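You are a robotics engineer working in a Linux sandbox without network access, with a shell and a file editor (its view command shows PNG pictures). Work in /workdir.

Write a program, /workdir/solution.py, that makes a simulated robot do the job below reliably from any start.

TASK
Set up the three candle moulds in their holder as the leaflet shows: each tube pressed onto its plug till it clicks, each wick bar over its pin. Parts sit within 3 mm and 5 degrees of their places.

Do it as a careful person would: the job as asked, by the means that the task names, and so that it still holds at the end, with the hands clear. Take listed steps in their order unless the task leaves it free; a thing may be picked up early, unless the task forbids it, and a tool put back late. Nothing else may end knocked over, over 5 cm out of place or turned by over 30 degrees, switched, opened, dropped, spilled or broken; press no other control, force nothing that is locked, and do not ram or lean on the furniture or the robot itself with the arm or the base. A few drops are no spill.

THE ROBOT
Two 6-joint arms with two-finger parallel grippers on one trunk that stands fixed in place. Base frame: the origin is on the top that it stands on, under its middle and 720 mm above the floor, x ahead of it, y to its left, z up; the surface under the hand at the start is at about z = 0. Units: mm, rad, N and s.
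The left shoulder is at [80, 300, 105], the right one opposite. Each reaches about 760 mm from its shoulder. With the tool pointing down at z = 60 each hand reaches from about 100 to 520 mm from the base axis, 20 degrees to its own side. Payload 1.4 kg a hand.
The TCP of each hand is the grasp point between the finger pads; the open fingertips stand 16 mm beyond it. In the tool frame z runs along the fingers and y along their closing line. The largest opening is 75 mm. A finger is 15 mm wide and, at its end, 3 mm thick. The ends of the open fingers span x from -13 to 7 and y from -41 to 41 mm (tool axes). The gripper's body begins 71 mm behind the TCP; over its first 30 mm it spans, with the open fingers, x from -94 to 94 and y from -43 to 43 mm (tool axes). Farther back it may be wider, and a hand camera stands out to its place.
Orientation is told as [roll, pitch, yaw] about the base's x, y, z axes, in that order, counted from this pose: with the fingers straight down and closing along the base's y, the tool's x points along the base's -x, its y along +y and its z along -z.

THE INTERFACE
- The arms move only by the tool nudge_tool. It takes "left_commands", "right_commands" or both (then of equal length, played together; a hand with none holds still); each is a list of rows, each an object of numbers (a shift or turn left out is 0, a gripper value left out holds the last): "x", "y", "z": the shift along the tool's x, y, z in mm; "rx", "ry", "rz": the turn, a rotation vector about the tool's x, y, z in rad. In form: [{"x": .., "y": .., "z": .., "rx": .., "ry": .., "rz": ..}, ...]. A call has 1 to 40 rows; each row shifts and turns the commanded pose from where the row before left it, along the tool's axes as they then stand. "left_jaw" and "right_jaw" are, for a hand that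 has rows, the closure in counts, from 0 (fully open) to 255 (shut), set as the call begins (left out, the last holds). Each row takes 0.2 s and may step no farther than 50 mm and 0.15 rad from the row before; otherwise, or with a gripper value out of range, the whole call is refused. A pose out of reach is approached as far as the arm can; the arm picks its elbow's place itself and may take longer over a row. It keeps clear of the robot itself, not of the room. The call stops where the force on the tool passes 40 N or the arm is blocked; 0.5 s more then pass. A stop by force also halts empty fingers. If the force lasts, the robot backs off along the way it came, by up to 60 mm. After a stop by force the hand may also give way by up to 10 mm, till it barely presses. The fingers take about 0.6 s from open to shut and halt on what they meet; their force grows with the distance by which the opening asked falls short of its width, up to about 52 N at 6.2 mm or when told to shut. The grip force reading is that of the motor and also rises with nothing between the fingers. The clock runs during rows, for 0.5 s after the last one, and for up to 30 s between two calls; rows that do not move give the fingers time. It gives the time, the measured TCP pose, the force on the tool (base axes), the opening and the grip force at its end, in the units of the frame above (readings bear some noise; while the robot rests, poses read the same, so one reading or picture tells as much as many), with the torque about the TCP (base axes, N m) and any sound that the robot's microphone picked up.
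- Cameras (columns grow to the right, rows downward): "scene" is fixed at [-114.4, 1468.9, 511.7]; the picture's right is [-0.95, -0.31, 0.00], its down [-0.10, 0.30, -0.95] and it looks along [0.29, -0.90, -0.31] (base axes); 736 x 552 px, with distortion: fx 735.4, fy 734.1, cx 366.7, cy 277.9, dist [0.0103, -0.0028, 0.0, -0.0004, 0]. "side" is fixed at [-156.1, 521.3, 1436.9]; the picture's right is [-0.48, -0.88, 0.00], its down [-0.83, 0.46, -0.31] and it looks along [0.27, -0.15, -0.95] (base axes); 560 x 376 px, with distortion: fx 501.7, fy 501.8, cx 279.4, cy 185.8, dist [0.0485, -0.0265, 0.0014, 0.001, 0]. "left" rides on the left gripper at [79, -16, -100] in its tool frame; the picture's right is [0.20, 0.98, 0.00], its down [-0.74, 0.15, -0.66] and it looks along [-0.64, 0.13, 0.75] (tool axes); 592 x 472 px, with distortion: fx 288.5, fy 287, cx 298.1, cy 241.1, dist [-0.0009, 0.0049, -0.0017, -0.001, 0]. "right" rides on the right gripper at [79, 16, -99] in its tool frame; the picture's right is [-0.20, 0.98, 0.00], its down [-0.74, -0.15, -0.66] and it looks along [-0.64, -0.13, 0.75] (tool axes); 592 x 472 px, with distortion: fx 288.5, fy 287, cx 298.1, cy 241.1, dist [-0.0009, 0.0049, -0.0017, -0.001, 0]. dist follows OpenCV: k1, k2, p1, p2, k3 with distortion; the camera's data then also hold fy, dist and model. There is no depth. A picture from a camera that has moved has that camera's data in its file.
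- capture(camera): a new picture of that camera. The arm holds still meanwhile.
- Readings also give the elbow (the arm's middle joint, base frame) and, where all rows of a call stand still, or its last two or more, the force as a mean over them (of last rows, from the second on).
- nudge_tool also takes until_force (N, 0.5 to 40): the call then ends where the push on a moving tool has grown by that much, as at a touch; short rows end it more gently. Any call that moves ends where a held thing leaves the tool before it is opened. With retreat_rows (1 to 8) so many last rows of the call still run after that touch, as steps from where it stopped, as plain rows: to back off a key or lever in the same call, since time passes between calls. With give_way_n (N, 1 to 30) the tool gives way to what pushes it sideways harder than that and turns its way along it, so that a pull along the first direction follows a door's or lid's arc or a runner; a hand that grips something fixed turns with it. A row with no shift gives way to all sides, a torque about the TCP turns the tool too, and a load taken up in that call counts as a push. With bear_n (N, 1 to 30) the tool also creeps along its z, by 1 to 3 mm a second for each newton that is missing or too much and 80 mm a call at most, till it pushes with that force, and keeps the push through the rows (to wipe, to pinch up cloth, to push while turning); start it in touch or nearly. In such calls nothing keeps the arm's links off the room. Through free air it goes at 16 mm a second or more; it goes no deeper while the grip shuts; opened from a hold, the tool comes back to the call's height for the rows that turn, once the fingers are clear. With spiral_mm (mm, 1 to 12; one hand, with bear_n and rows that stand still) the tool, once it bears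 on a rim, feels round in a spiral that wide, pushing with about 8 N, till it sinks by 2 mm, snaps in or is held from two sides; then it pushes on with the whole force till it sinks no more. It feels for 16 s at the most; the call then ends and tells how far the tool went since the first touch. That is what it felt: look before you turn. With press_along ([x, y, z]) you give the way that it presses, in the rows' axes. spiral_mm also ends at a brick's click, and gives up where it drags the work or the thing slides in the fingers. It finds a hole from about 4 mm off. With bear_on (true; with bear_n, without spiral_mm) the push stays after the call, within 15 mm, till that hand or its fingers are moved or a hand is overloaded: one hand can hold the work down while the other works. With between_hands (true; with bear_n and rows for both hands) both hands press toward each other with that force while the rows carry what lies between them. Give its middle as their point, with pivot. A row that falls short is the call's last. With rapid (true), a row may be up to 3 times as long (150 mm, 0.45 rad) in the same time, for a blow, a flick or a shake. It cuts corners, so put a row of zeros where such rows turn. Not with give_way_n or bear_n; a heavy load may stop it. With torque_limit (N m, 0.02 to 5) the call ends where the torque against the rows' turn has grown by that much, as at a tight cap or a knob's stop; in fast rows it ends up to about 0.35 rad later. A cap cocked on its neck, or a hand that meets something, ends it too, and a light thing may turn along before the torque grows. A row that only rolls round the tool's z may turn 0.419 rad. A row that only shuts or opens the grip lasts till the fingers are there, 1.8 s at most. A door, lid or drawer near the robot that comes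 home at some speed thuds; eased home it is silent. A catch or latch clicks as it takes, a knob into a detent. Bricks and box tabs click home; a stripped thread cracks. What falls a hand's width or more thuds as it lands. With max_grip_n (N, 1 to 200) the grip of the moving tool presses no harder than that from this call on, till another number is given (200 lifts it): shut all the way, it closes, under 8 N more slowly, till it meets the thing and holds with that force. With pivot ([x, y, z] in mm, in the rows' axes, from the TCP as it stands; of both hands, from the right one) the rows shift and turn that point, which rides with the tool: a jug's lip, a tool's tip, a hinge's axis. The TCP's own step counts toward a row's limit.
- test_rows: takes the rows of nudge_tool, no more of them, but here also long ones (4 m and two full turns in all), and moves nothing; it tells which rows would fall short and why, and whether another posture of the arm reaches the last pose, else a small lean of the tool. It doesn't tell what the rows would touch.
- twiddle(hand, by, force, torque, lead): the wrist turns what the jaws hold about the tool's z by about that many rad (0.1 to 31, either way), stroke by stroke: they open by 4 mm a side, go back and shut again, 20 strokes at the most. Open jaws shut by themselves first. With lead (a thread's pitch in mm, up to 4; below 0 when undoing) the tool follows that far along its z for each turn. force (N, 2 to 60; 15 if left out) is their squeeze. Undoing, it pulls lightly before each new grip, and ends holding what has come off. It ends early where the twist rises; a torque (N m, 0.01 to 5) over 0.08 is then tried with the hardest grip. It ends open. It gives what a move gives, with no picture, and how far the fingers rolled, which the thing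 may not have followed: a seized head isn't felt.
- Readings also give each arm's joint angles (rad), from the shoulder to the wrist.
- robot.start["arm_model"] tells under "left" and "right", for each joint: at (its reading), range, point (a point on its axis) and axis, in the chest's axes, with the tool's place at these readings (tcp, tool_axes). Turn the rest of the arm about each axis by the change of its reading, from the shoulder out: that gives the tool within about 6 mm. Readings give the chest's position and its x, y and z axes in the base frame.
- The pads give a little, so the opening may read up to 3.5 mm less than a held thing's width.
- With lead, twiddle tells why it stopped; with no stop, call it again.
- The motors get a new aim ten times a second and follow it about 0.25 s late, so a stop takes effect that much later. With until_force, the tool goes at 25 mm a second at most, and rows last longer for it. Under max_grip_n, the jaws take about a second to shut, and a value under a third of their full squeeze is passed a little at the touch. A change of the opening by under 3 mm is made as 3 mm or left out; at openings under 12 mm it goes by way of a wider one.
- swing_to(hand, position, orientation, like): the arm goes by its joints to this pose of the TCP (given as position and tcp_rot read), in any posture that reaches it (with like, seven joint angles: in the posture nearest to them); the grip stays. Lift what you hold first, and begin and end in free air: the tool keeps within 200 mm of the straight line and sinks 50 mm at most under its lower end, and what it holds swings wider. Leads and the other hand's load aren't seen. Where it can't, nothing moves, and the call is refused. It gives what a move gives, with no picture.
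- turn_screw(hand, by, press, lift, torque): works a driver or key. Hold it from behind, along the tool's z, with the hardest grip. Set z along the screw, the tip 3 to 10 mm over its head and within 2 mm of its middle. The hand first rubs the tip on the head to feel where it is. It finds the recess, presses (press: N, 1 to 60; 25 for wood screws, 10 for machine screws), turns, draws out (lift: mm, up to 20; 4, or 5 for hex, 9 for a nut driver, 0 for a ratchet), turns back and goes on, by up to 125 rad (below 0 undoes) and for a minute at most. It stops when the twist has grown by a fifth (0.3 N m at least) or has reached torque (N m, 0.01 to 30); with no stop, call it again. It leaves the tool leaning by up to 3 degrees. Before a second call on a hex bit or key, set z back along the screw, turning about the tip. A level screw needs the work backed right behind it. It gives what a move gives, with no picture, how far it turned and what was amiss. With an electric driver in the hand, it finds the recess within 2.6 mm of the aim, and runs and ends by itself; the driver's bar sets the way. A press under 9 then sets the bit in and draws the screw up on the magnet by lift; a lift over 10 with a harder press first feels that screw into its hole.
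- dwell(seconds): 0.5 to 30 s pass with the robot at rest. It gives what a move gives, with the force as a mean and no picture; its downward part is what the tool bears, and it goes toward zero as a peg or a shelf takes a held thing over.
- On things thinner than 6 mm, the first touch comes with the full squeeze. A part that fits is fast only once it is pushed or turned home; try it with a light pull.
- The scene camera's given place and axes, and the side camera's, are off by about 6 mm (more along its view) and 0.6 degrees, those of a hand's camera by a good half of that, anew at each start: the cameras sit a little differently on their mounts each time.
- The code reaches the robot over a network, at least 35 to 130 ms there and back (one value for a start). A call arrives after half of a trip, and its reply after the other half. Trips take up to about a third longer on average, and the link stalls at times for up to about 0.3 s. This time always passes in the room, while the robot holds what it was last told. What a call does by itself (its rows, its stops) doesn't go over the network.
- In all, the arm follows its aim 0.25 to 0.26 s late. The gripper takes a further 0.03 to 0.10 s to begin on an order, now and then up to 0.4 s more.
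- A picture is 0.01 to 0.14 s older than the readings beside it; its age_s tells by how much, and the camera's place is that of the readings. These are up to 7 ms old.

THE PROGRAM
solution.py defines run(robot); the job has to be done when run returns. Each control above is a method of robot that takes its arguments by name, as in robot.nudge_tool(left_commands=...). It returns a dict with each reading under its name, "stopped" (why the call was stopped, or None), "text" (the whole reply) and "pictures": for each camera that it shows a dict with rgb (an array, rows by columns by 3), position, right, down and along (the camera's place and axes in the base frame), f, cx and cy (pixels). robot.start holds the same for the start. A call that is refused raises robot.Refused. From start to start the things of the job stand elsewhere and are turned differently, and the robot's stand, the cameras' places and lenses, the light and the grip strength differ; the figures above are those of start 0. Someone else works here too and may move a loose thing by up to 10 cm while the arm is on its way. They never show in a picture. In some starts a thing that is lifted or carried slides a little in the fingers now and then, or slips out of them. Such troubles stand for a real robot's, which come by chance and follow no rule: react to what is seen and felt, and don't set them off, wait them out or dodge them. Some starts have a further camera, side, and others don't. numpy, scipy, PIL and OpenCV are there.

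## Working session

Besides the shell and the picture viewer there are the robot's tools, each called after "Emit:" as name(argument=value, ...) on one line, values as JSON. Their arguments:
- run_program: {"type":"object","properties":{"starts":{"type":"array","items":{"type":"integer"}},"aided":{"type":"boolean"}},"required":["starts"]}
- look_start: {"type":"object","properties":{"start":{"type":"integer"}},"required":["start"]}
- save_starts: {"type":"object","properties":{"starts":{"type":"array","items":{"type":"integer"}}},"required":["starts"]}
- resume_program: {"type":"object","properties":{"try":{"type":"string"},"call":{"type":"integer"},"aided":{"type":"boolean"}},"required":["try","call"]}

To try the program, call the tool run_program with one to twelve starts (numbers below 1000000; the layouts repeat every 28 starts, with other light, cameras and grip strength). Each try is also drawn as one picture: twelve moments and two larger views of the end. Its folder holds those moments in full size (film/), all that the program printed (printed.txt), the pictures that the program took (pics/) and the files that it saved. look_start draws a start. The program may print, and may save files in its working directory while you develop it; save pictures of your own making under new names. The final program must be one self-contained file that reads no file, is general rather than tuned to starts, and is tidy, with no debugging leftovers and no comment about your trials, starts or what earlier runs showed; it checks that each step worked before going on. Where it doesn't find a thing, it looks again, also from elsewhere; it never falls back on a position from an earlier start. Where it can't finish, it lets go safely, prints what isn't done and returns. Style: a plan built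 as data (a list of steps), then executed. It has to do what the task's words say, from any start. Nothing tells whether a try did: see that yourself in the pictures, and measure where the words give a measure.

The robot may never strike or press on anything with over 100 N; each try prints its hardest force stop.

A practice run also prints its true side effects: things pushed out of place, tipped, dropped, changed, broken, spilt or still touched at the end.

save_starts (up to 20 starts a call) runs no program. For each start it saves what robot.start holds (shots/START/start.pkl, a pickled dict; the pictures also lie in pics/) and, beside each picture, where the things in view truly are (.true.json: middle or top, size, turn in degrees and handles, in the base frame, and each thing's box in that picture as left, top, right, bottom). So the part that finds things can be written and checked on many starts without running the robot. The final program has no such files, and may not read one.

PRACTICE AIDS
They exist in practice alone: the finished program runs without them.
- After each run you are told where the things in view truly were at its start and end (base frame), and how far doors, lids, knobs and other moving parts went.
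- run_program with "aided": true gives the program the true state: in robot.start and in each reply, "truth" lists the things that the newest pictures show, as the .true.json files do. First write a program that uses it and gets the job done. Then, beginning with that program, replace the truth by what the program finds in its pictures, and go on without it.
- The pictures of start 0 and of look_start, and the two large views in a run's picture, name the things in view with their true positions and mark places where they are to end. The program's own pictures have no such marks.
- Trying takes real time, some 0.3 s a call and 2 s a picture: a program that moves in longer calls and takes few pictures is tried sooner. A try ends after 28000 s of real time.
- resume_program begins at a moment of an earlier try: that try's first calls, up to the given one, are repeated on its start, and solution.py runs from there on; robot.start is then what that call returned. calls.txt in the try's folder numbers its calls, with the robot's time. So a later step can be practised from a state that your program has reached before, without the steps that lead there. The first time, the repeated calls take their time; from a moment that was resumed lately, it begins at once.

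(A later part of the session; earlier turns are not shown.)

```bash
cd /workdir; cat src/e_arm.py src/f_scene.py
```

```text
# ---------------------------------------------------------------- moving an arm

LEVERS = np.array([450., 450., 400., 260., 220., 130.])  # about how far the hand moves for a radian of each joint
SAG = np.array([0, .06, .085, .3, .65, .35]) * DEG  # how far a joint bends for each N m
PLAY = np.array([.14, .1, .1, .2, .2, .25]) * DEG
PERCH = np.array([0, -24, 97, 81, 90, 0]) * DEG
MOUNT_SPREAD = np.r_[2.5, 2.5, 5.5, [.4 * DEG] * 3]
ERROR_SPREAD = np.r_[np.array([.6, .6, .7, 2.5, 2.5, 4]) * DEG, SAG / 3 + 1e-6, MOUNT_SPREAD, 1.5, 1.5, 1.5, .004, .006, 1e-6]
STANCE = np.array([0, 0, 1.5, 0, -.5 * DEG, 0])  # how the arms stand off their readings on average


class Arm:
    """An arm whose true joint angles and camera mount differ from the readings by errors that are calibrated.

    errors holds six joint offsets, six corrections of SAG, the camera's twist on its mount and the twist of the
    whole arm about the place of its TCP at the start, where the readings are nearly true.
    """

    def __init__(self, robot, name):
        self.robot, self.name, self.side = robot, name, SIDES[name]
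        self.lag = np.array([-FRICTION, FRICTION])
        self.held, self.held_width, self.heard, self.trail = None, 0., '', []
        self.note(robot.start)
        self.aim = self.first = self.read
        self.home_swing, self.is_home, self.knows_aim = self.read[0], True, True
        self.calibrate(np.zeros(len(ERROR_SPREAD)))

    def note(self, reply):
        pose = shift(*reply[f'{self.name}_position'])
        pose[:3, :3] = Rotation.from_euler('xyz', reply[f'{self.name}_tcp_rot']).as_matrix()
        self.read = joints_for(self.side, pose @ DOWN)
        self.opening = reply[f'{self.name}_opening']
        self.force = np.array(reply[f'{self.name}_ft_force'])

    def calibrate(self, errors):
        self.errors, self.mount = errors, camera_mount(self.side) @ twist(errors[12:18])
        read, true = links(self.side, np.array([self.first, self.true_joints(self.first)]))[5][:, :3, 3]
        self.base = shift(*read) @ twist(STANCE + errors[18:]) @ shift(*-true)

    def true_joints(self, read):
        return read + self.errors[:6] + (SAG + self.errors[6:12]) * weight_torques(self.side, read)

    def read_joints(self, true):
        read = true - self.errors[:6]
        for _ in range(2):
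            read = read + true - self.true_joints(read)
        return read

    def frames(self, joints):
        return [self.base @ frame for frame in links(self.side, joints)]

    def joints_for(self, tool):
        return joints_for(self.side, inverse(self.base) @ tool)

    def camera(self, read):
        return self.frames(self.true_joints(read))[5] @ self.mount

    @property
    def joints(self):
        return self.true_joints(self.read)

    def perch(self, swing):
        """A posture with the hand held high, close over the arm's foot."""
        return self.true_joints(PERCH + np.multiply.outer(swing, np.eye(6)[0]))

    @property
    def home(self):
        return self.perch(self.home_swing)

    @property
    def tool(self):
        return self.frames(self.joints)[5]

    @property
    def has_dropped(self):
        return self.held is not None and self.opening < self.held_width / 3

    def solids(self, joints):
        frames = self.frames(joints)
        return [solid.at(frames[link]) for link, solid in LINK_BOXES]

    def slack(self, joints):
        """How far postures stay from the joints' limits and from a stretched elbow; negative if out of reach."""
        read = joints - self.errors[:6]
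        return np.nan_to_num(np.minimum(np.minimum(read - JOINT_LOW, JOINT_HIGH - read).min(-1),
                                        (joints[..., 2] - .45) / 2), nan=-1)

    def body_room(self, joints, opening):
        """For each posture, how far the robot, going by its readings, is from refusing it as too close to its body."""
        frames, room = links(self.side, self.read_joints(joints)), np.full(len(joints), 50.)
        for link, spheres in arm_spheres(self.side, opening):
            narrow(room, frames[link], spheres, [(solid, 25 if link < 3 else 10) for solid in MAST]
                   + [(solid, 14) for solid in FEET if link > 1])
            if link == 5:
                narrow(room, inverse(frames[1]) @ frames[5], spheres, [(LINK_BOXES[0][1], 18)])
        return room

    def give(self, joints, point):
        """By how much the aim has to lead these postures for each newton that the hand pushes down at a point."""
        return joint_torques(self.side, self.frames(joints), point, np.array([0, 0, -1.])) / STIFFNESS

    def steps(self, postures):
        """The shifts and turns, in the tool's axes, from each posture to the next."""
        poses = links(self.side, postures)[5]
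        return untwist(inverse(poses[:-1]) @ poses[1:])

    def send(self, aims, **options):
        """Leads the motors' aim through these postures: one row for each, or more where that would be too long."""
        aims = np.vstack([self.aim, aims])
        counts = 1 + np.max(length(self.steps(aims).reshape(-1, 2, 3)) / (45, .135), 1).astype(int)
        aims = np.vstack([np.linspace(a, b, count + 1)[1:] for a, b, count in zip(aims, aims[1:], counts)])
        for first in range(0, len(aims), 40):
            batch = np.vstack([self.aim, aims[first:first + 40]])
            steps = self.steps(batch)
            rows = [dict(zip(('x', 'y', 'z', 'rx', 'ry', 'rz'), step)) for step in steps.tolist()]
            reply = self.robot.nudge_tool(**{f'{self.name}_commands': rows}, **options)
            self.note(reply)
            self.heard += str(reply.get('heard', ''))
            self.aim = self.read if reply['stopped'] else batch[-1]
            fell_short = 'out of reach' in reply['text']
            if fell_short or not self.knows_aim:
                self.reset_aim(reply)
            if self.has_dropped:
                raise Trouble(f'the {self.held.name} has slipped out of the fingers')
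            if reply['stopped'] or fell_short:
                raise Blocked(f'the {self.name} arm was stopped: {reply["stopped"] or "out of reach"}')

    def reset_aim(self, reply):
        """After a row that fell short the motors' aim is unknown, so it is set to where the hand is."""
        self.aim, self.knows_aim = self.read, False
        with contextlib.suppress(self.robot.Refused):
            self.note(self.robot.swing_to(hand=self.name, position=reply[f'{self.name}_position'],
                                          orientation=reply[f'{self.name}_tcp_rot'], like=reply[f'{self.name}_joint angles']))
            self.knows_aim = True

    def paced(self, postures, pace):
        """Spaces postures along a way: about pace mm a row, with an easy start and end."""
        sizes = length(self.steps(postures).reshape(-1, 2, 3))
        rows = np.r_[0, np.cumsum(np.max(sizes / (pace, min(.1, pace / 220)), 1))]
        gaps = np.ones(int(np.ceil(rows[-1] + 1.7)))
        gaps[[0, -1]] = .3
        gaps[[1, -2]] *= .85
        marks = np.cumsum(gaps) / gaps.sum() * rows[-1]
        return np.transpose([np.interp(marks, rows, column) for column in postures.T])

    def follow(self, legs, pace=32., learn=True):
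        """Goes along ways in joint space, aiming ahead by what friction makes each joint trail."""
        anchor, lead, heading, aims = self.read, self.aim - self.read, np.zeros(6, int), []
        for target in self.read_joints(np.vstack([self.paced(leg, pace) for leg in legs])):
            moving = np.abs(target - anchor) > .03 * DEG
            heading = np.where(moving, np.sign(target - anchor).astype(int), heading)
            lead = np.where(moving, self.lag[np.maximum(heading, 0), range(6)], lead)
            anchor = np.where(moving, target, anchor)
            aims.append(target + lead)
        self.send(np.array(aims + aims[-1:]))
        for joint in np.flatnonzero(heading * learn):
            trail, way = (self.aim - self.read)[joint], max(heading[joint], 0)
            if abs(trail - heading[joint] * FRICTION[joint]) < FRICTION[joint] + .5 * DEG:
                self.lag[way, joint] += .6 * (trail - self.lag[way, joint])

    def go_through(self, poses, pace, learn):
        way = self.joints_for(poses)
        if np.isnan(way).any():
            raise NoWay(f'the {self.name} arm cannot reach there')
        self.follow([way], pace, learn)

    def go_straight(self, pose, pace=12., learn=True):
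        self.go_through(between(self.tool, pose, np.linspace(0, 1, 13)), pace, learn)

    def settle(self, pose, tolerance, point=np.eye(4)):
        """Goes to a pose nearby until a point that rides with the tool is within the tolerance."""
        for _ in range(3):
            if apart(self.tool @ point, pose @ point) < tolerance:
                break
            self.go_straight(pose, 8.)

    def set_jaws(self, opening):
        counts = int(round(255 * (1 - np.clip(opening / WIDEST, 0, 1))))
        with contextlib.suppress(Blocked):
            return self.send(np.tile(self.aim, (5, 1)), **{f'{self.name}_jaw': counts})
        self.send(np.tile(self.aim, (5, 1)), **{f'{self.name}_jaw': counts})

    def release(self, opening):
        """Opens the jaws.  If the backs of the fingers meet something, they draw in again so as not to wedge."""
        self.held = None
        self.set_jaws(opening)
        if self.held_width + 7 < self.opening < opening - 1.2:
            self.set_jaws(self.opening - 4)


# ---------------------------------------------------------------- what is where, and the ways between

def stride(a, b):
    """About how far the hand moves from one posture to another."""
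    return length((b - a) * LEVERS)


def leg(a, b, step=12.):
    return np.linspace(a, b, int(stride(a, b) / step) + 2)


class RoadMap:
    """Two trees of free ways in joint space.  They grow from the two ends of a route until they meet."""

    def __init__(self, ends, is_free):
        self.is_free, self.trees = is_free, [[end[None]] for end in ends]  # a tree lists the stops from its root to each node

    def free_shares(self, starts, goals):
        """The share of each straight way that can be gone."""
        legs = [leg(a, b) for a, b in zip(*np.broadcast_arrays(starts, goals))]
        frees = np.split(self.is_free(np.vstack(legs)), np.cumsum([len(each) for each in legs[:-1]], dtype=int))
        return np.array([np.argmin(np.r_[free[1:], False]) / (len(free) - 1) for free in frees])

    def extend(self, tree, goals):
        """Goes toward each goal from the tree's nearest node.  Gives the stops on these ways, and which of them arrive."""
        nodes = np.array([stops[-1] for stops in tree])
        nearest = np.argmin(stride(goals[:, None], nodes), 1)
        shares = self.free_shares(nodes[nearest], goals)
        tips = nodes[nearest] + np.where(shares < 1, .8 * shares, 1)[:, None] * (goals - nodes[nearest])
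        ways = [np.vstack([tree[k], tip]) for k, tip in zip(nearest, tips)]
        tree += [way for way in ways if stride(*way[-2:]) > 5]
        return ways, shares == 1

    def grow(self, first, goals):
        """One tree grows toward these postures and the other toward it.  Gives the shortest route, if they meet."""
        ways = self.extend(self.trees[first], goals)[0]
        routes = [np.vstack([way, back[-2::-1]])[::-1 if first else 1] for way, back, meets
                  in zip(ways, *self.extend(self.trees[1 - first], np.array([way[-1] for way in ways]))) if meets]
        return min(routes, key=lambda stops: stride(stops[:-1], stops[1:]).sum(), default=None)

    def shortened(self, stops):
        """Cuts the corners of a route, and gives it in reverse."""
        rest, kept = np.vstack([stops[:1]] + [leg(a, b, 80.)[1:] for a, b in zip(stops, stops[1:])]), []
        while len(rest) > 1:
            kept.append(rest[-1])
            rest = rest[:1 + np.argmax(np.r_[self.free_shares(rest[-1], rest[:-1])[:-1], 1] == 1)]
        return np.vstack([kept, rest])


class Scene:
    """The things as last seen.  Until all parts are found, the room that the tallest could fill is avoided."""

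    def __init__(self, robot):
        self.robot, self.random = robot, np.random.default_rng(1)
        self.arms = [Arm(robot, name) for name in SIDES]
        self.holder, self.leaflet, self.table, self.walls = Holder(), Leaflet(), None, []
        self.lenses = {}
        self.plugs = [Plug(mould, self.holder) for mould in MOULDS]
        self.tubes = [Tube(plug) for plug in self.plugs]
        self.bars = [Bar(plug, tube) for plug, tube in zip(self.plugs, self.tubes)]
        self.parts = self.plugs + self.tubes + self.bars

    def things(self, skip=()):
        return [thing for thing in [self.holder, self.leaflet] + self.parts
                if thing.pose is not None and thing not in skip and all(thing is not arm.held for arm in self.arms)]

    def solids(self, skip=()):
        return [solid for thing in self.things(skip) for solid in thing.solids_at()]

    def missing(self):
        return [part for part in self.parts if part.pose is None]

    def seat(self, part):
        return self.holder.pose @ part.seat

    @contextlib.contextmanager
    def supposing(self, poses):
        """For a while, these things have these poses."""
        actual = {thing: thing.pose for thing in poses}
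        try:
            for thing in poses:
                thing.pose = poses[thing]
            yield
        finally:
            for thing in poses:
                thing.pose = actual[thing]

    def foreseeing(self, part):
        """For a while, the scene is as it will be when this part's turn comes."""
        return self.supposing({each: self.seat(each) for each in self.parts[:self.parts.index(part)]})

    def other(self, arm):
        return self.arms[self.arms[0] is arm]

    def clearance(self, arm, joints, opening, load=None, skip=()):
        """For each posture, the room that the arm and its load (spheres in the tool's frame) have to spare.

        Things in skip do not count, and the other arm is taken to be at home.
        """
        frames, other, room = arm.frames(joints), self.other(arm), arm.body_room(joints, opening)
        bounds = [(solid, 0) for solid in self.walls] + [(solid, 40) for solid in other.solids(other.home)]
        bounds += [(solid, 7) for bar in self.bars if bar.is_seated and bar not in skip for solid in bar.solids_at()]
        groups = list(zip(arm_spheres(arm.side, opening), (6, 6, 6, 6, 0)))
        if load is not None:
            groups.append(((5, load), 0))
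            narrow(room, inverse(frames[1]) @ frames[5], load, [(LINK_BOXES[0][1], 14)])
        for (link, spheres), allowance in groups:
            solids = self.solids(skip) + MAST + (FEET + [FLOOR]) * (link > 1)
            narrow(room, frames[link], spheres, [(solid, allowance) for solid in solids] + bounds)
        return room

    def headroom(self, arm, joints):
        """For each posture, how far the arm stays above the height that missing parts may reach."""
        heights = [np.ptp(np.vstack([solid.corners() for solid in part.solids])[:, Z]) for part in self.missing()]
        if not heights:
            return np.full(len(joints), 1e3)
        frames = arm.frames(joints)
        return np.min([(apply(frames[link], spheres[:, :3])[..., Z] - spheres[:, 3]).min(1)
                       for link, spheres in arm_spheres(arm.side, WIDEST)[1:]], 0) - max(heights) - 8

    def postures(self, arm, count):
        """Random postures with the hand pointing downward or outward."""
        low, high = np.array([[-80, -45, 30, -10, 50, -112], [95, 55, 140, 70, 130, 112]]) * DEG
        joints = self.random.uniform(low, high, (count, 6))
        joints[:, 3] = np.pi - joints[:, 1] - joints[:, 2] - joints[:, 3]
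        return joints[arm.slack(joints) > 3 * DEG]

    def waypoints(self, arm, ends, count=40):
        """Postures to head for: the latest stops, perches, and others above the ends, near them, between them and anywhere."""
        noise = self.random.normal(size=(count, 6)) * self.random.uniform(30, 220, (count, 1)) / LEVERS
        along = np.clip(self.random.uniform(-.4, 1.4, (count, 1)), 0, 1)
        lifted = arm.joints_for((shift(z=[[30], [60], [100], [150]]) @ arm.frames(ends)[5]).reshape(-1, 4, 4))
        usual = self.random.permutation(np.vstack([*arm.trail[-12:], arm.perch(np.arange(-60, 171, 28) * DEG)]))
        joints = np.vstack([lifted, usual[:8], along * ends[0] + (1 - along) * ends[1] + noise, self.postures(arm, count // 4)])
        return joints[arm.slack(joints) > 2 * DEG]

    def route(self, arm, goal, load):
        """Legs in joint space from the arm's posture to the goal, with as wide a margin as is readily found."""
        ends = np.array([arm.joints, goal])

        def rooms(joints):
            return np.array([self.clearance(arm, joints, arm.opening, load), self.headroom(arm, joints)])

        def is_free(joints):
            """Where an end has little room, the way has to gain room as it leaves that end."""
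            gain = np.multiply.outer([margin / 150, margin / 45], stride(joints[:, None], ends))
            return np.all(rooms(joints) > np.minimum((at_ends[:, None] + gain).min(2), margin), 0)

        at_ends = rooms(ends) - 1.5
        for margin, rounds in ((18, 12), (12, 20), (7, 40), (3, 40)):
            roads = RoadMap(ends, is_free)
            for k in range(rounds):
                stops = roads.grow(k % 2, self.waypoints(arm, ends) if k else ends[1:])
                if stops is not None:
                    stops = roads.shortened(roads.shortened(stops)) if k else ends
                    return [leg(a, b) for a, b in zip(stops, stops[1:])]
        raise NoWay(f'there is no free way for the {arm.name} arm')

    def travel(self, arm, goal):
        """Only one arm is away from home at a time."""
        self.send_home(self.other(arm))
        legs = self.route(arm, goal, None if arm.held is None else arm.held.spheres(arm.held.grip))
        arm.is_home, arm.trail = False, arm.trail + [each[0] for each in legs]
        arm.follow(legs, 32. if arm.held is None else 16.)

    def send_home(self, arm):
        if not arm.is_home:
            self.travel(arm, arm.home)
            arm.is_home = True

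    def shoot(self, camera):
        """Takes a picture with a fixed camera, or with an arm's."""
        arm = camera if isinstance(camera, Arm) else None
        name = arm.name if arm else camera
        picture = self.robot.capture(camera=name)['pictures'][name]
        shot = Shot(picture, arm.camera(arm.read) if arm else camera_pose(picture))
        solids = MAST + FEET + [solid for each in self.arms for solid in each.solids(each.joints)[:2 if each is arm else None]]
        shot.unobstructed = shot.without([solid.corners() for solid in solids], 5)
        shot.free = shot.unobstructed
        if arm:
            shot.arm, shot.read, shot.opening = arm, arm.read, arm.opening
            shot.place()
            self.lenses[arm] = shot
        return shot

    def unhidden(self, shot, skip=()):
        """The pixels of a shot that show neither the robot nor a known thing."""
        return shot.without([apply(thing.pose, thing.hull()) for thing in self.things(skip)], 2)

    def view(self, arm, joints, points, near=420.):
        """For each posture, how well the hand's camera would see each of these points (0 to 1)."""
        lens = copy.copy(self.lenses[arm])
        lens.unobstructed, lens.opening = np.pad(np.ones(np.subtract(lens.free.shape, 24), np.uint8), 12), WIDEST
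        lens.place()
        cameras = arm.frames(joints)[5] @ arm.mount
        offsets = points - cameras[:, None, :3, 3]
        seen = sample(lens.free, lens.project(apply(lens.pose @ inverse(cameras), points)))
        return seen * ramp(length(offsets), near + 340, near) * ramp(-unit(offsets)[..., Z], .35, .65)

    def in_sight(self, arm, joints, point, skip):
        """For each posture, whether nothing stands between the hand's camera and the point."""
        eyes = (arm.frames(joints)[5] @ arm.mount)[:, None, :3, 3]
        lines = point + np.linspace(.1, 1, 16)[:, None] * (eyes - point)
        return np.min([solid.distance(lines) for solid in self.solids(skip) + MAST + FEET], (0, 2)) > 6
```

```bash
cd /workdir; cat src/g_survey.py src/h_survey.py
```

```text
# ---------------------------------------------------------------- calibrating the arms

Sighting = namedtuple('Sighting', 'in_camera whitening')
LOOSE = np.array([25, 25, 20, .08, .08, .08])


class Calibration:
    """The fingers show how each hand's camera is mounted, and the holder shows how each arm is bent."""

    def __init__(self, scene):
        self.scene, self.mounts, self.sightings = scene, {}, {}

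    def count(self, arm):
        return sum(shot.arm is arm for shot in self.sightings)

    def fit_mount(self, arm, shots):
        """Fits the outline of the fingers to the arm's pictures."""
        tools = [shot.tool for shot in shots]
        outlines = [apply(tool, finger_outline(shot.opening)) for shot, tool in zip(shots, tools)]
        brightness = [np.log(cv2.GaussianBlur(shot.rgb, (0, 0), 1).mean(2, dtype=np.float32) + 12) for shot in shots]

        def mount(motion):
            for shot, tool in zip(shots, tools):
                shot.pose = tool @ camera_mount(arm.side) @ twist(motion)

        def contrast(offset):
            mount(np.r_[offset, 0, 0, 0])
            total = 0
            for shot, outline, image in zip(shots, outlines, brightness):
                pixels = shot.project(outline)
                across = 2 * unit(pixels[:, 1] - pixels[:, 0]) @ [[0, 1], [-1, 0]]
                total += np.minimum(np.abs(np.diff(sample(image, pixels[:, 0] + [across, -across]), axis=0)), .5).sum()
            return total

        def residual(motion):
            mount(motion)
            return np.concatenate([np.sum((shot.project(outline[found, 0]) - pixels) * normal, 1)
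                                   for shot, outline, (found, pixels, normal) in zip(shots, outlines, edges)]) / .6

        sideways = np.arange(-9, 9.1, 1.5)
        motion = np.r_[max(itertools.product(sideways, sideways, range(-18, 19, 4)), key=contrast), 0, 0, 0]
        for reach in (5, 3, 2):
            mount(motion)
            edges = [shot.find_edges(outline, reach) for shot, outline in zip(shots, outlines)]
            motion, information = least_squares(residual, motion, MOUNT_SPREAD, reach / 2.5)
        self.mounts[arm] = motion, np.linalg.cholesky(information / len(shots) + 1e-6 * np.eye(6)).T
        arm.calibrate(np.r_[arm.errors[:12], motion, arm.errors[18:]])
        for shot in shots:
            shot.place()

    def sight_holder(self, shot):
        """Fits the holder in a hand's picture and, if it fits well, calibrates anew."""
        scene, holder = self.scene, self.scene.holder
        shot.place()
        if shot.shows(apply(holder.pose, holder.edges(None)[:, 0])).mean() < .5:
            return
        pose, starts = holder.pose, [holder.pose]
        for spread in (1, .4, .2) if self.count(shot.arm) < 4 else (.3,):
            wobble = scene.random.normal(size=(30, 6)) * [0, 0, 14, .05, .05, .05] * spread
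            overlap, pose = shot.overlap(holder, np.r_[[pose], pose @ twist(wobble)], shot.free, 90 * spread)
            starts.append(pose)
        flips = [np.eye(4)] + ([] if self.sightings else [shift(-10) @ turn(Z, np.pi)])
        fit, flip = max(((shot.fit(holder, start @ flip, LOOSE, scene.solids([holder]), reaches=(8, 5, 3, 2, 2)), flip)
                         for start in starts for flip in flips), key=lambda each: each[0].count)
        if overlap < .6 or fit.support < .65 or fit.count < 110:
            return
        holder.pose = holder.pose @ flip
        origins, axes = joint_axes(shot.arm.side, shot.arm.frames(shot.read))
        play = np.c_[np.cross(axes, fit.pose[:3, 3] - origins), axes].T * PLAY
        covariance = inverse(fit.information + np.diag(LOOSE ** -2.)) + play @ play.T + np.diag([.04] * 3 + [1e-7] * 3)
        self.sightings[shot] = Sighting(inverse(shot.pose) @ fit.pose, inverse(np.linalg.cholesky(covariance)))
        self.solve()

    def misses(self, arm):
        """For each of an arm's sightings, how far it is from the holder's pose, in standard deviations."""
        shots = [shot for shot in self.sightings if shot.arm is arm]
        if not shots:
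            return {}
        pose = self.scene.holder.pose
        seen = arm.camera(np.array([shot.read for shot in shots])) @ [self.sightings[shot].in_camera for shot in shots]
        offsets = np.c_[seen[:, :3, 3] - pose[:3, 3], untwist(seen @ inverse(pose))[:, 3:]]
        return {shot: self.sightings[shot].whitening @ offset for shot, offset in zip(shots, offsets)}

    def solve(self):
        """Solves for both arms' errors and the holder's place, so that all sightings agree."""
        arms, holder = self.scene.arms, self.scene.holder
        before = holder.pose

        def residual(x):
            holder.pose, rows = shift(x[0], x[1]) @ before @ turn(Z, x[2]), []
            for arm, errors in zip(arms, x[3:].reshape(2, -1)):
                arm.calibrate(errors)
                motion, whitening = self.mounts[arm]
                rows += [whitening @ (errors[12:18] - motion), *self.misses(arm).values()]
            return np.concatenate(rows)

        x = np.r_[0, 0, 0, arms[0].errors, arms[1].errors]
        for softness in (30, 2.5):
            x = least_squares(residual, x, np.r_[60, 60, .2, ERROR_SPREAD, ERROR_SPREAD], softness, 2)[0]
        residual(x)

    def review(self, arm):
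        """Fits anew the sightings that disagree with the rest, and drops those that still do."""
        for again in (True, False):
            for shot, miss in self.misses(arm).items():
                if length(miss) > 7:
                    del self.sightings[shot]
                    self.solve()
                    if again:
                        self.sight_holder(shot)


# ---------------------------------------------------------------- finding things

Find = namedtuple('Find', 'score part pose')
ON_TABLE = np.array([7, 7, 1.5, .008, .008, .1])
PROPPED = np.array([7, 7, 9, .15, .15, .15])
ON_BASE = np.array([6, 6, 3, .06, .06, .35])


class Survey:
    """Takes pictures from wherever they are needed, and finds the things in them."""

    def __init__(self, scene):
        self.scene, self.calibration, self.shots, self.clue = scene, Calibration(scene), [], None

    def shots_of(self, *arms):
        return [shot for shot in self.shots if shot.arm in arms]

    def look_from(self, arm, joints):
        self.scene.travel(arm, joints)
        if arm.opening < WIDEST - 3:
            arm.set_jaws(WIDEST)
        self.shots.append(self.scene.shoot(arm))
        return self.shots[-1]

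    def look_from_best(self, arm, joints, worth):
        """Looks from the worthiest of these postures that the arm can get to."""
        for index in np.argsort(-worth)[:6]:
            with contextlib.suppress(NoWay):
                return self.look_from(arm, joints[index])
        raise NoWay(f'the {arm.name} hand finds no place to look from')

    def rise(self, arm):
        """Straight up, clear of any pin between the fingers, and then back over the arm's own foot."""
        start, heading = arm.tool, turn(Z, -arm.side * arm.read[0])
        high = shift(z=225 - start[Z, 3]) @ start
        high[:3, :3] = (heading @ turn(Y, -22 * DEG) @ inverse(heading) @ start)[:3, :3]
        arm.go_straight(high, 25.)
        arm.go_straight(arm.frames(arm.home)[5], 30.)

    def choose_home(self, arm):
        """A perch that is swung as far outward as the room allows."""
        swings = np.arange(-60, 31, 10) * DEG
        arm.home_swing, arm.is_home = swings[np.argmax(self.scene.clearance(arm, arm.perch(swings), arm.opening) > 30)], False

    def find_furniture(self):
        """Places the holder, the leaflet, the table and, beyond its long edges, walls to keep away from."""
        scene = self.scene
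        for shot in self.shots_of(*scene.arms):
            shot.place()
        if not self.calibration.sightings:
            score, pose = best_place(self.shots, HOLDER_PROBES, np.arange(0, 180, 5) * DEG)
            scene.holder.pose = pose if score > 1 else None
        score, pose = best_place(self.shots, LEAFLET_PROBES, np.arange(0, 360, 5) * DEG)
        scene.leaflet.pose = pose if score > .6 else None
        if scene.holder.pose is not None:
            table = (colour_map(self.shots, TABLE, 0.)[0] > .6).astype(np.uint8)
            patches = cv2.connectedComponents(cv2.morphologyEx(table, cv2.MORPH_OPEN, np.ones((9, 9))))[1]
            cells = MAP[patches == 1 + np.argmax(np.bincount(patches.ravel())[1:])]
            low, high = np.percentile((cells - scene.holder.pose[:2, 3]) @ scene.holder.pose[:2, :2], [.3, 99.7], axis=0)
            scene.table = box((*low, -50), (*high, 0)).at(scene.holder.pose)
            scene.walls = [box((-2e3, y, -1e3), (2e3, y + 500, 2e3)).at(scene.holder.pose) for y in (low[Y] - 530, high[Y] + 30)]

    def study_holder(self, arm):
        """Calibrates an arm on the holder, seen from postures that differ as much as they can."""
        scene, calibration = self.scene, self.calibration
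        for shot in self.shots_of(arm):
            calibration.sight_holder(shot)
        for _ in range(14):
            if calibration.count(arm) >= 6:
                calibration.review(arm)
            if calibration.count(arm) >= 6:
                return
            joints = self.lookouts(arm)
            seen = scene.view(arm, joints, apply(scene.holder.pose, scene.holder.edges(None)[::8, 0])).mean(1)
            used = np.array([shot.read for shot in self.shots_of(arm)])
            novelty = length((joints[:, None] - used) * [1, 1, 1, 1, 1.2, .5]).min(1)
            calibration.sight_holder(self.look_from_best(arm, joints, seen ** 4 * novelty))
        raise Trouble(f'the {arm.name} hand does not see the holder well enough')

    def lookouts(self, arm):
        scene = self.scene
        joints = scene.postures(arm, 2500)
        joints = joints[(joints[:, 1] < 30 * DEG) & (arm.frames(joints)[5][:, Z, 3] > 190)]
        return joints[np.minimum(scene.clearance(arm, joints, WIDEST), scene.headroom(arm, joints)) > 25]

    def look_further(self):
        """Looks at those parts of the table within reach that the shots show least, above all near the clue."""
        scene, shots = self.scene, self.shots_of(*self.scene.arms)
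        cells = np.dstack([MAP, 0 * MAP[..., 0]])[::8, ::8].reshape(-1, 3)
        reach = np.min([length(cells - ARM_BASE * (1, side, 0)) for side in SIDES.values()], 0)
        gaps = np.min([solid.distance(cells) for solid in scene.solids() + MAST + FEET], 0)
        wanted = (scene.table.distance(cells) < 1) & (reach < 780) & (cells[:, X] > -200) & (gaps > 15)
        seen = colour_map(shots, TABLE, 0., [scene.unhidden(shot) for shot in shots])[1][::8, ::8].ravel()
        interest = 1 if self.clue is None else .05 + np.exp(-(length((cells - self.clue)[:, :2]) / 160) ** 2)
        need = (np.exp(-seen / .2) * interest)[wanted]
        offers = []
        for arm in scene.arms:
            joints = self.lookouts(arm)
            offers.append((arm, joints, scene.view(arm, joints, cells[wanted]) @ need * (.7 if arm.is_home else 1)))
        return self.look_from_best(*max(offers, key=lambda offer: offer[2].max()))

    def peaks(self, share):
        """Places on the table where a map is highest."""
        peaks = (share > .3) & (share == cv2.dilate(share, np.ones((9, 9))))
        places = MAP[peaks][np.argsort(-share[peaks])]
        return places[self.scene.table.distance(np.c_[places, 0 * places[:, 0]]) < 1][:14]

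    def seeds(self, shots, frees):
        """Places where the shots agree on what may be a missing part, each with the parts that it could be."""
        scene = self.scene
        for parts, height, blur in ((scene.plugs, 12, 1.2), (scene.tubes, 28, 2.5), (scene.bars, 13, 1.2)):
            if any(part.pose is None for part in parts):
                share = cv2.GaussianBlur(colour_map(shots, parts[0].colour, height, frees)[0], (0, 0), blur)
                yield from ((place, parts) for place in self.peaks(share))
        for tube in scene.tubes:
            if tube.pose is None:
                pattern = np.subtract(*rim_pattern(tube, MAP_STEP))
                share = cv2.filter2D(colour_map(shots, GLINT, 2 * tube.half, frees)[0], -1, 1.5 * pattern)
                yield from ((place, scene.tubes) for place in self.peaks(share)[:3])

    def identify(self, part, place, shots, frees, skip=()):
        """The best pose of a part near a place, for each of the ways in which it may rest.

        After a fall it may also lie on the holder or lean against it.
        """
        point, others = np.r_[place, 15], self.scene.solids([part, *skip])
        around = point + np.r_[[(0, 0, 0)], ring(25, 0, 8)[:, 0]]
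        worth = np.array([sample(free, shot.project(around)[None]).mean() ** 2 * np.sqrt(max(unit(shot.pose[:3, 3] - point)[Z], 0))
                          / max(shot.pixel_size(point), .9) for shot, free in zip(shots, frees)])
        best = [k for k in np.argsort(-worth)[:3] if worth[k] > .15 * worth.max()]
        holder = self.scene.holder.solids_at()[0]
        may_lean = part.is_upset and holder.distance(point) < 60
        for rest, leans in itertools.product(part.rests, range(1 + may_lean)):
            for first in best[:2]:
                overlap, pose = shots[first].locate(part, shift(*place, 18 * leans) @ rest, frees[first])
                if overlap > .33:
                    fit = shots[first].best_fit(part, pose, PROPPED if leans else ON_TABLE, others)
                    pose = fit.pose if leans else part.rested(fit.pose)
                    overlaps = [shots[k].overlap(part, [pose], frees[k], 7)[0] for k in best]
                    doubt = .05 * leans + .3 * may_lean * ramp(holder.distance(apply(pose, part.hull())).min(), -3, -9)
                    yield Find((np.average(overlaps, weights=worth[best]) + fit.support) / 2 - doubt, part, pose)
                    if fit.support > .75 or overlap > .7:
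                        break

    def open_to(self, parts, shot, skip=()):
        """The pixels of a shot in which to seek these parts.  Fallen ones may lie in front of the holder and the plugs."""
        beneath = [thing for thing in [self.scene.holder] + self.scene.plugs
                   if all(part.is_upset and part.colour != thing.colour for part in parts)]
        return self.scene.unhidden(shot, [*skip, *beneath])

    def find_parts(self, shots):
        """Gives each missing part the pose that suits it best, as long as no better claim lies there."""
        scene = self.scene
        frees = [self.open_to(scene.missing(), shot) for shot in shots]
        finds = [find for place, parts in self.seeds(shots, frees) for part in parts if not part.is_seated
                 for find in self.identify(part, place, shots, frees) if part.pose is None or not part.shows_rim_only(find.pose)]
        self.finds = finds  #DBG
        claimed = []
        for score, part, pose in sorted(finds, key=lambda find: -find.score):
            if score > .6 and not any(part.colour == other.part.colour and apart(pose, other.pose) < 35 for other in claimed):
                claimed.append(Find(score, part, pose))
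                if part.pose is None:
                    part.pose = pose

    def find_on_base(self, part, shot):
        """A part that was lost near its seat may have come down in it, or askew on its base."""
        seat = self.scene.seat(part)
        if self.clue is not None and length(self.clue[:2] - seat[:2, 3]) < 80 and all(thing.is_seated for thing in part.base.things):
            fit = shot.best_fit(part, seat, ON_BASE, self.scene.solids())
            print('    on base', part.name, round(fit.support, 2), round(fit.merit, 1), mm_deg(inverse(seat) @ fit.pose))  #DBG
            if fit.support > .68 and fit.merit > 5 and (part.colour != RED or shot.overlap(part, [fit.pose], shot.free)[0] > .4):
                part.pose = fit.pose

    def lose(self, part, clue, *shots):
        """A part is gone, perhaps to near this point.  Only these shots and later ones can tell where it is."""
        part.pose, part.is_seated, self.clue, self.shots = None, False, clue, list(shots)

    def search(self):
        """Finds the missing parts in the hands' shots, and takes more shots until it has them all."""
        scene = self.scene
        for _ in range(14):
            shots = self.shots_of(*scene.arms)
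            for part in scene.missing() if shots else ():
                self.find_on_base(part, shots[-1])
            if scene.missing() and shots:
                self.find_parts(shots)
            if not scene.missing():
                return
            print('   missing', [part.name for part in scene.missing()])  #DBG
            self.look_further()
        self.shots = []
        raise Trouble(f'not found: {", ".join(part.name for part in scene.missing())}')

    def look_at(self, part, arm, joints):
        """Looks at a part from a posture close to this one, other than the one that the arm is in."""
        scene = self.scene
        noise = scene.random.normal(size=(1500, 6)) * scene.random.uniform(10, 110, (1500, 1)) / LEVERS
        noise = noise[(arm.slack(joints + noise) > 4 * DEG) & (arm.frames(joints + noise)[5][:, Z, 3] > 110)]
        noise = noise[scene.clearance(arm, joints + noise, WIDEST) > 22]
        joints, points = joints + noise, apply(part.pose, part.hull())
        if not len(joints):
            joints, noise = self.lookouts(arm), np.zeros(6)
        worth = scene.view(arm, joints, points[::3], 220.).mean(1) ** 3 * scene.in_sight(arm, joints, points.mean(0), [part])
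        worth *= 2 + scene.view(arm, joints, points.mean(0) + ring(90, 0, 12)[:, 0]).mean(1) - length(noise * LEVERS) / 400
        return self.look_from_best(arm, joints, worth * ramp(stride(arm.joints, joints), 0, 80))

    def inspect(self, part, arm, joints):
        """Makes sure of a part on the table.  If it is gone, or is not what it seemed, it is sought."""
        scene, last = self.scene, part.pose
        shot = self.look_at(part, arm, joints)
        kin = [other for other in scene.parts if other.colour == part.colour and not other.is_seated]
        free = self.open_to([part], shot, [part])
        finds = [find for other in kin for find in self.identify(other, last[:2, 3], [shot], [free], [part])
                 if other is part or not other.shows_rim_only(find.pose)]
        best = max(finds, key=lambda find: find.score, default=Find(0, part, last))
        print('    inspect', part.name, [(f.part.name, round(float(f.score), 2)) for f in finds], best.pose[:2, 3] - last[:2, 3])  #DBG
        self.lose(part, (best.part.pose if best.score > .62 else last)[:3, 3], shot)
        if best.score > .62:
            best.part.pose = best.pose
        self.search()

    def raise_hands(self):
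        scene = self.scene
        for arm in scene.arms:
            self.shots.append(scene.shoot(arm))
            self.rise(arm)
        self.shots += [scene.shoot(name) for name in scene.robot.start['pictures'] if name not in SIDES]

    def look_round(self):
        """Looks about from over the arms' feet, where nothing can stand, until the furniture is found."""
        scene = self.scene
        for swings, wrist in (((70, 35, 0), 0), ((52, 18), -20), ((80, 45, 10), 15)):
            for arm in scene.arms:
                for swing in swings:
                    self.look_from(arm, arm.perch(swing * DEG) + wrist * DEG * np.eye(6)[3])
                scene.send_home(arm)
                self.calibration.fit_mount(arm, self.shots_of(arm))
            self.find_furniture()
            if scene.holder.pose is not None and scene.leaflet.pose is not None:
                break
        if scene.holder.pose is None:
            raise Trouble('the holder is not found')
        for arm in scene.arms:
            self.choose_home(arm)
            scene.send_home(arm)

    def survey_table(self):
        self.find_furniture()
        for _ in range(4):
            self.look_further()
        self.find_furniture()
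        self.search()
```

```bash
cd /workdir; cat src/i_planner.py src/k_job.py
```

```text
# ---------------------------------------------------------------- choosing how to take a part, and where to put it

Stop = namedtuple('Stop', 'pose lift is_seat')  # a place for a part, and how far it comes down onto it
Stance = namedtuple('Stance', 'pose askew opening')  # the part's pose, turned to suit a hold, and how the jaws meet it
Move = namedtuple('Move', 'arm hold width source target stop')
LIFT = 35.


def cheapest(offers, excuse):
    offers = [offer for offer in offers if offer[0] < np.inf]
    if not offers:
        raise NoWay(excuse)
    return min(offers, key=lambda offer: offer[0])[1]


class Planner:
    """Finds a hold that suits both ends of a move.  Where there is none, the part is put down on the way."""

    def __init__(self, scene):
        self.scene, self.shunned = scene, []

    @contextlib.contextmanager
    def heeding(self, arm, tool):
        """If the arm is blocked on its way to or from this pose, later plans keep away from it."""
        try:
            yield
        except Blocked:
            self.shunned.append((arm, np.nan_to_num(arm.joints_for(tool))))
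            raise

    def seat(self, part):
        return Stop(shift(z=part.release) @ self.scene.seat(part), part.lift - part.release, True)

    def is_near_seat(self, part, pose):
        return length((pose - self.scene.seat(part))[:2, 3]) < 35

    def source(self, part):
        """Where a part is, and how far it has to be lifted to come free."""
        above_seat = (part.pose - self.scene.seat(part))[Z, 3]
        return Stop(part.pose, max(part.lift - above_seat, 15) if self.is_near_seat(part, part.pose) else LIFT, False)

    def strain(self, arm, joints, point, force):
        """The cost of pushing down from these postures: the aim has to stay near, in reach and clear of the robot."""
        aims = joints + force * arm.give(joints, point)
        is_hampered = (arm.slack(aims) < 0) | (arm.body_room(aims, WIDEST) < -8)
        return 12 * is_hampered + np.maximum(0, apart(*arm.frames(np.array([joints, aims]))[5]) - 85) / 8

    def stances(self, arm, part, holds, stop, askew=Part.askew, daring=0.):
        """For each hold, the cost of having the part at this stop in it, and the best stance."""
        choices = [(stop.pose @ symmetry, error, cost) for symmetry in part.turns for error, cost in askew]
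        poses, errors, extra = map(np.array, zip(*choices))
        tools = (poses @ errors)[:, None] @ holds.poses
        costs = extra[:, None] + (holds.seat_costs if stop.is_seat else 0) + 6 * np.abs(tools[..., Z, Y])
        costs = only((tools[..., Z, Z] < 0) & (np.abs(tools[..., Z, Y]) < .72), costs)
        costs[extra > 0] += only(holds.widths < 20, 0)
        chosen = np.isfinite(costs)
        tools, widths = tools[chosen], np.broadcast_to(holds.widths, costs.shape)[chosen]
        widths = widths + np.broadcast_to(12 * (extra[:, None] > 0), costs.shape)[chosen]
        ways = arm.joints_for(np.stack([tools, tools @ shift(z=-part.back_off), shift(z=stop.lift / 2) @ tools, shift(z=stop.lift) @ tools]))
        slack = arm.slack(ways).min(0) / DEG + daring / 2
        shyness = sum(15 * np.exp(-(stride(ways[0], joints) / 200) ** 2) for each, joints in self.shunned if each is arm)
        cost = only(slack > 3, np.maximum(0, 14 - slack) / 3 + shyness)
        left, openings, penalty = np.isfinite(cost), np.zeros(len(cost)), np.full(len(cost), np.inf)
        if stop.is_seat and part.push and left.any():
            cost[left] += self.strain(arm, ways[0, left], stop.pose[:3, 3], part.push)
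        for width, gap in itertools.product(set(widths), (24, 12, 6)):
            opening = min(width + gap, part.widest_in_seat(width) if self.is_near_seat(part, stop.pose) else WIDEST)
            tried = left & (widths == width) & (opening > width + 4)
            if tried.any():
                room = self.scene.clearance(arm, ways[:, tried].reshape(-1, 6), opening, skip=[part]).reshape(4, -1).min(0)
                offer = np.full(len(cost), np.inf)
                offer[tried] = only(room + daring > 1, 24 / (np.clip(room, 0, 20) + 1) + 24 / (opening - width) - 4 * np.minimum(room, 0))
                openings, penalty = np.where(offer < penalty, opening, openings), np.minimum(offer, penalty)
                left[tried] = room < 6
        costs[chosen] += cost + penalty
        jaws = np.zeros(costs.shape)
        jaws[chosen] = openings
        best = costs.argmin(0), np.arange(len(holds.poses))
        return costs[best], [Stance(poses[k], errors[k], opening) for k, opening in zip(best[0], jaws[best])]

    def effort(self, part, stop=None):
        """The cost of the best hold on a part at a stop, or where it is."""
        stop = stop or self.source(part)
        return min((self.stances(arm, part, part.holds, stop)[0] + part.holds.costs).min() for arm in self.scene.arms)

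    def spots(self, part, count=7):
        """Free places on the table in easy reach, well apart from each other."""
        scene = self.scene
        cells = np.dstack([MAP, 0 * MAP[..., 0]])[::5, ::5].reshape(-1, 3)
        cells = cells[(scene.table.distance(cells) < 1) & (cells[:, X] > 60)]
        solids = scene.solids([part]) + MAST + FEET
        gaps = np.min([solid.distance(cells + (0, 0, z)) for solid in solids for z in (10, 100)], 0)
        gaps = np.minimum(gaps, np.min([wall.distance(cells) for wall in scene.walls], 0) - 70)
        reach = np.array([length(cells[:, :2] - ARM_BASE[:2] * (1, side)) for side in SIDES.values()])
        worth = np.minimum(gaps, 130) - .35 * np.abs(reach - 360).min(0) - .1 * np.abs(reach - 360).max(0)
        worth, spots = np.where(gaps > 40 + np.ptp(part.hull(), axis=0).max() / 2, worth, -np.inf), []
        while len(spots) < count and worth.max() > -np.inf:
            spots.append(cells[np.argmax(worth)])
            worth[length(cells - spots[-1]) < 90] = -np.inf
        return spots

    def table_stops(self, part, rests):
        """For each of these ways of resting, stops on the table."""
        spots = self.spots(part)
        return [[Stop(shift(*spot) @ turn(Z, heading * DEG) @ rest, LIFT, False) for spot in spots
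                 for heading in range(0, 180, 30 if part.shows_heading(rest) else 180)] for rest in rests]

    def next_move(self, part, goals):
        """The first move on the cheapest way that takes a part to one of these stops."""
        arms, holds, stops, best = self.scene.arms, part.holds, [self.source(part)], None
        for askew, daring in ((Part.askew, 0), (part.askew, 0), (part.askew, 4)):
            tables = [[self.stances(arm, part, holds, stops[0], askew, daring) for arm in arms]]
            easiest = min(cost.min() for cost, _ in tables[0])
            if easiest < 12 + 15 * (len(askew) > 1):
                break
        for stage, enough in zip([goals] + self.table_stops(part, part.rests), itertools.chain([22], itertools.repeat(50))):
            stops += stage
            tables += [[self.stances(arm, part, holds, stop) for arm in arms] for stop in stage]
            costs = np.array([[cost for cost, _ in table] for table in tables])
            moves = costs[:, None] + costs + holds.costs + 6
            least = moves.min((2, 3))
            total, previous, _ = dijkstra(np.where(np.isfinite(least), least, 0), indices=range(1, len(goals) + 1),
                                          return_predecessors=True, min_only=True)
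            if total[0] < np.inf:
                to = previous[0]
                k, hold = np.unravel_index(np.argmin(moves[0, to]), costs.shape[1:])
                best = Move(arms[k], holds.poses[hold], holds.widths[hold], tables[0][k][1][hold], tables[to][k][1][hold], stops[to])
                self.debug = round(total[0]), round(moves[0, to].min())  #DBG
            if total[0] < easiest + enough or easiest == np.inf:
                break
        if best is None:
            raise NoWay(f'there is no way to take the {part.name} to its place')
        return best

    def move_to_press(self, tube):
        """A move that leaves a tube on its plug, in a hold that is as nearly from above as can be."""
        holds, stop, offers = tube.holds, Stop(tube.pose, 0., True), []
        for arm in self.scene.arms:
            costs, stances = self.stances(arm, tube, holds, stop, daring=2)
            offers += [(cost, Move(arm, hold, width, stance, stance, stop)) for cost, hold, width, stance
                       in zip(costs + holds.costs + 2 * holds.seat_costs, holds.poses, holds.widths, stances)]
        return cheapest(offers, f'the {tube.name} cannot be gripped on its plug')

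    def open_stops(self, part):
        """Stops on the table from which a part will be easy to take when its turn comes."""
        stops = self.table_stops(part, part.rests)[0]
        with self.scene.foreseeing(part):
            return [stop for stop in stops if self.effort(part, stop) < 7]

    def move_as_held(self, arm, stops):
        """The cheapest move that takes the held part, just as it sits in the fingers, to one of these stops."""
        part = arm.held
        holds = Holds(inverse(part.grip)[None], np.array([arm.held_width]), 0, 0)
        offers = []
        for stop in stops:
            (cost,), (stance,) = self.stances(arm, part, holds, stop, daring=4)
            change = stride(arm.joints, arm.joints_for(shift(z=stop.lift) @ stance.pose @ holds.poses[0]))
            offers.append((cost + change / 100, Move(arm, holds.poses[0], arm.held_width, None, stance, stop)))
        return cheapest(offers, f'the {part.name} cannot be put down as it is held')


# ---------------------------------------------------------------- the job

Step = namedtuple('Step', 'aim action arguments tries')


def make_plan(survey, handling):
    """The leaflet's order: first the plugs, then the tubes, then the bars."""
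    scene = survey.scene
    return [
        Step('raise the hands', survey.raise_hands, (), 2),
        Step('find the holder', survey.look_round, (), 2),
        *[Step(f'calibrate the {arm.name} arm', survey.study_holder, (arm,), 2) for arm in scene.arms],
        Step('find the parts', survey.survey_table, (), 3),
        *[Step(f'keep the {part.name} within reach', handling.keep_within_reach, (part,), 5) for part in scene.parts],
        *[Step(f'put the {plug.name} into its pocket', handling.install, (plug,), 8) for plug in scene.plugs],
        *[Step(f'press the {tube.name} onto its plug', handling.install_tube, (tube,), 8) for tube in scene.tubes],
        *[Step(f'lay the {bar.name} over its pin', handling.install, (bar,), 8) for bar in scene.bars],
        *[Step(f'check the {bar.mould.name} mould', handling.confirm, (bar,), 6) for bar in scene.bars],
        Step('move the hands clear', handling.clear_hands, (), 3),
    ]


def succeeds(step, handling):
    """Tries a step, each time with empty hands, until it works or its tries are used up."""
    for _ in range(step.tries):
        try:
            handling.empty_hands()
            step.action(*step.arguments)
            return True
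        except (Trouble, handling.scene.robot.Refused, np.linalg.LinAlgError) as trouble:
            print(len(handling.scene.robot.log), end=' ')  #DBG
            print(f'Trouble in the step "{step.aim}": {trouble}')
    return False


def run(robot):
    survey = Survey(Scene(robot))
    handling = Handling(survey)
    plan = make_plan(survey, handling)
    while plan and succeeds(plan[0], handling):
        plan.pop(0)
    if plan:
        succeeds(plan[-1], handling)
        print('Not done:', '; '.join(step.aim for step in plan[:-1] or plan))
    else:
        print('The three moulds are set up.')
```

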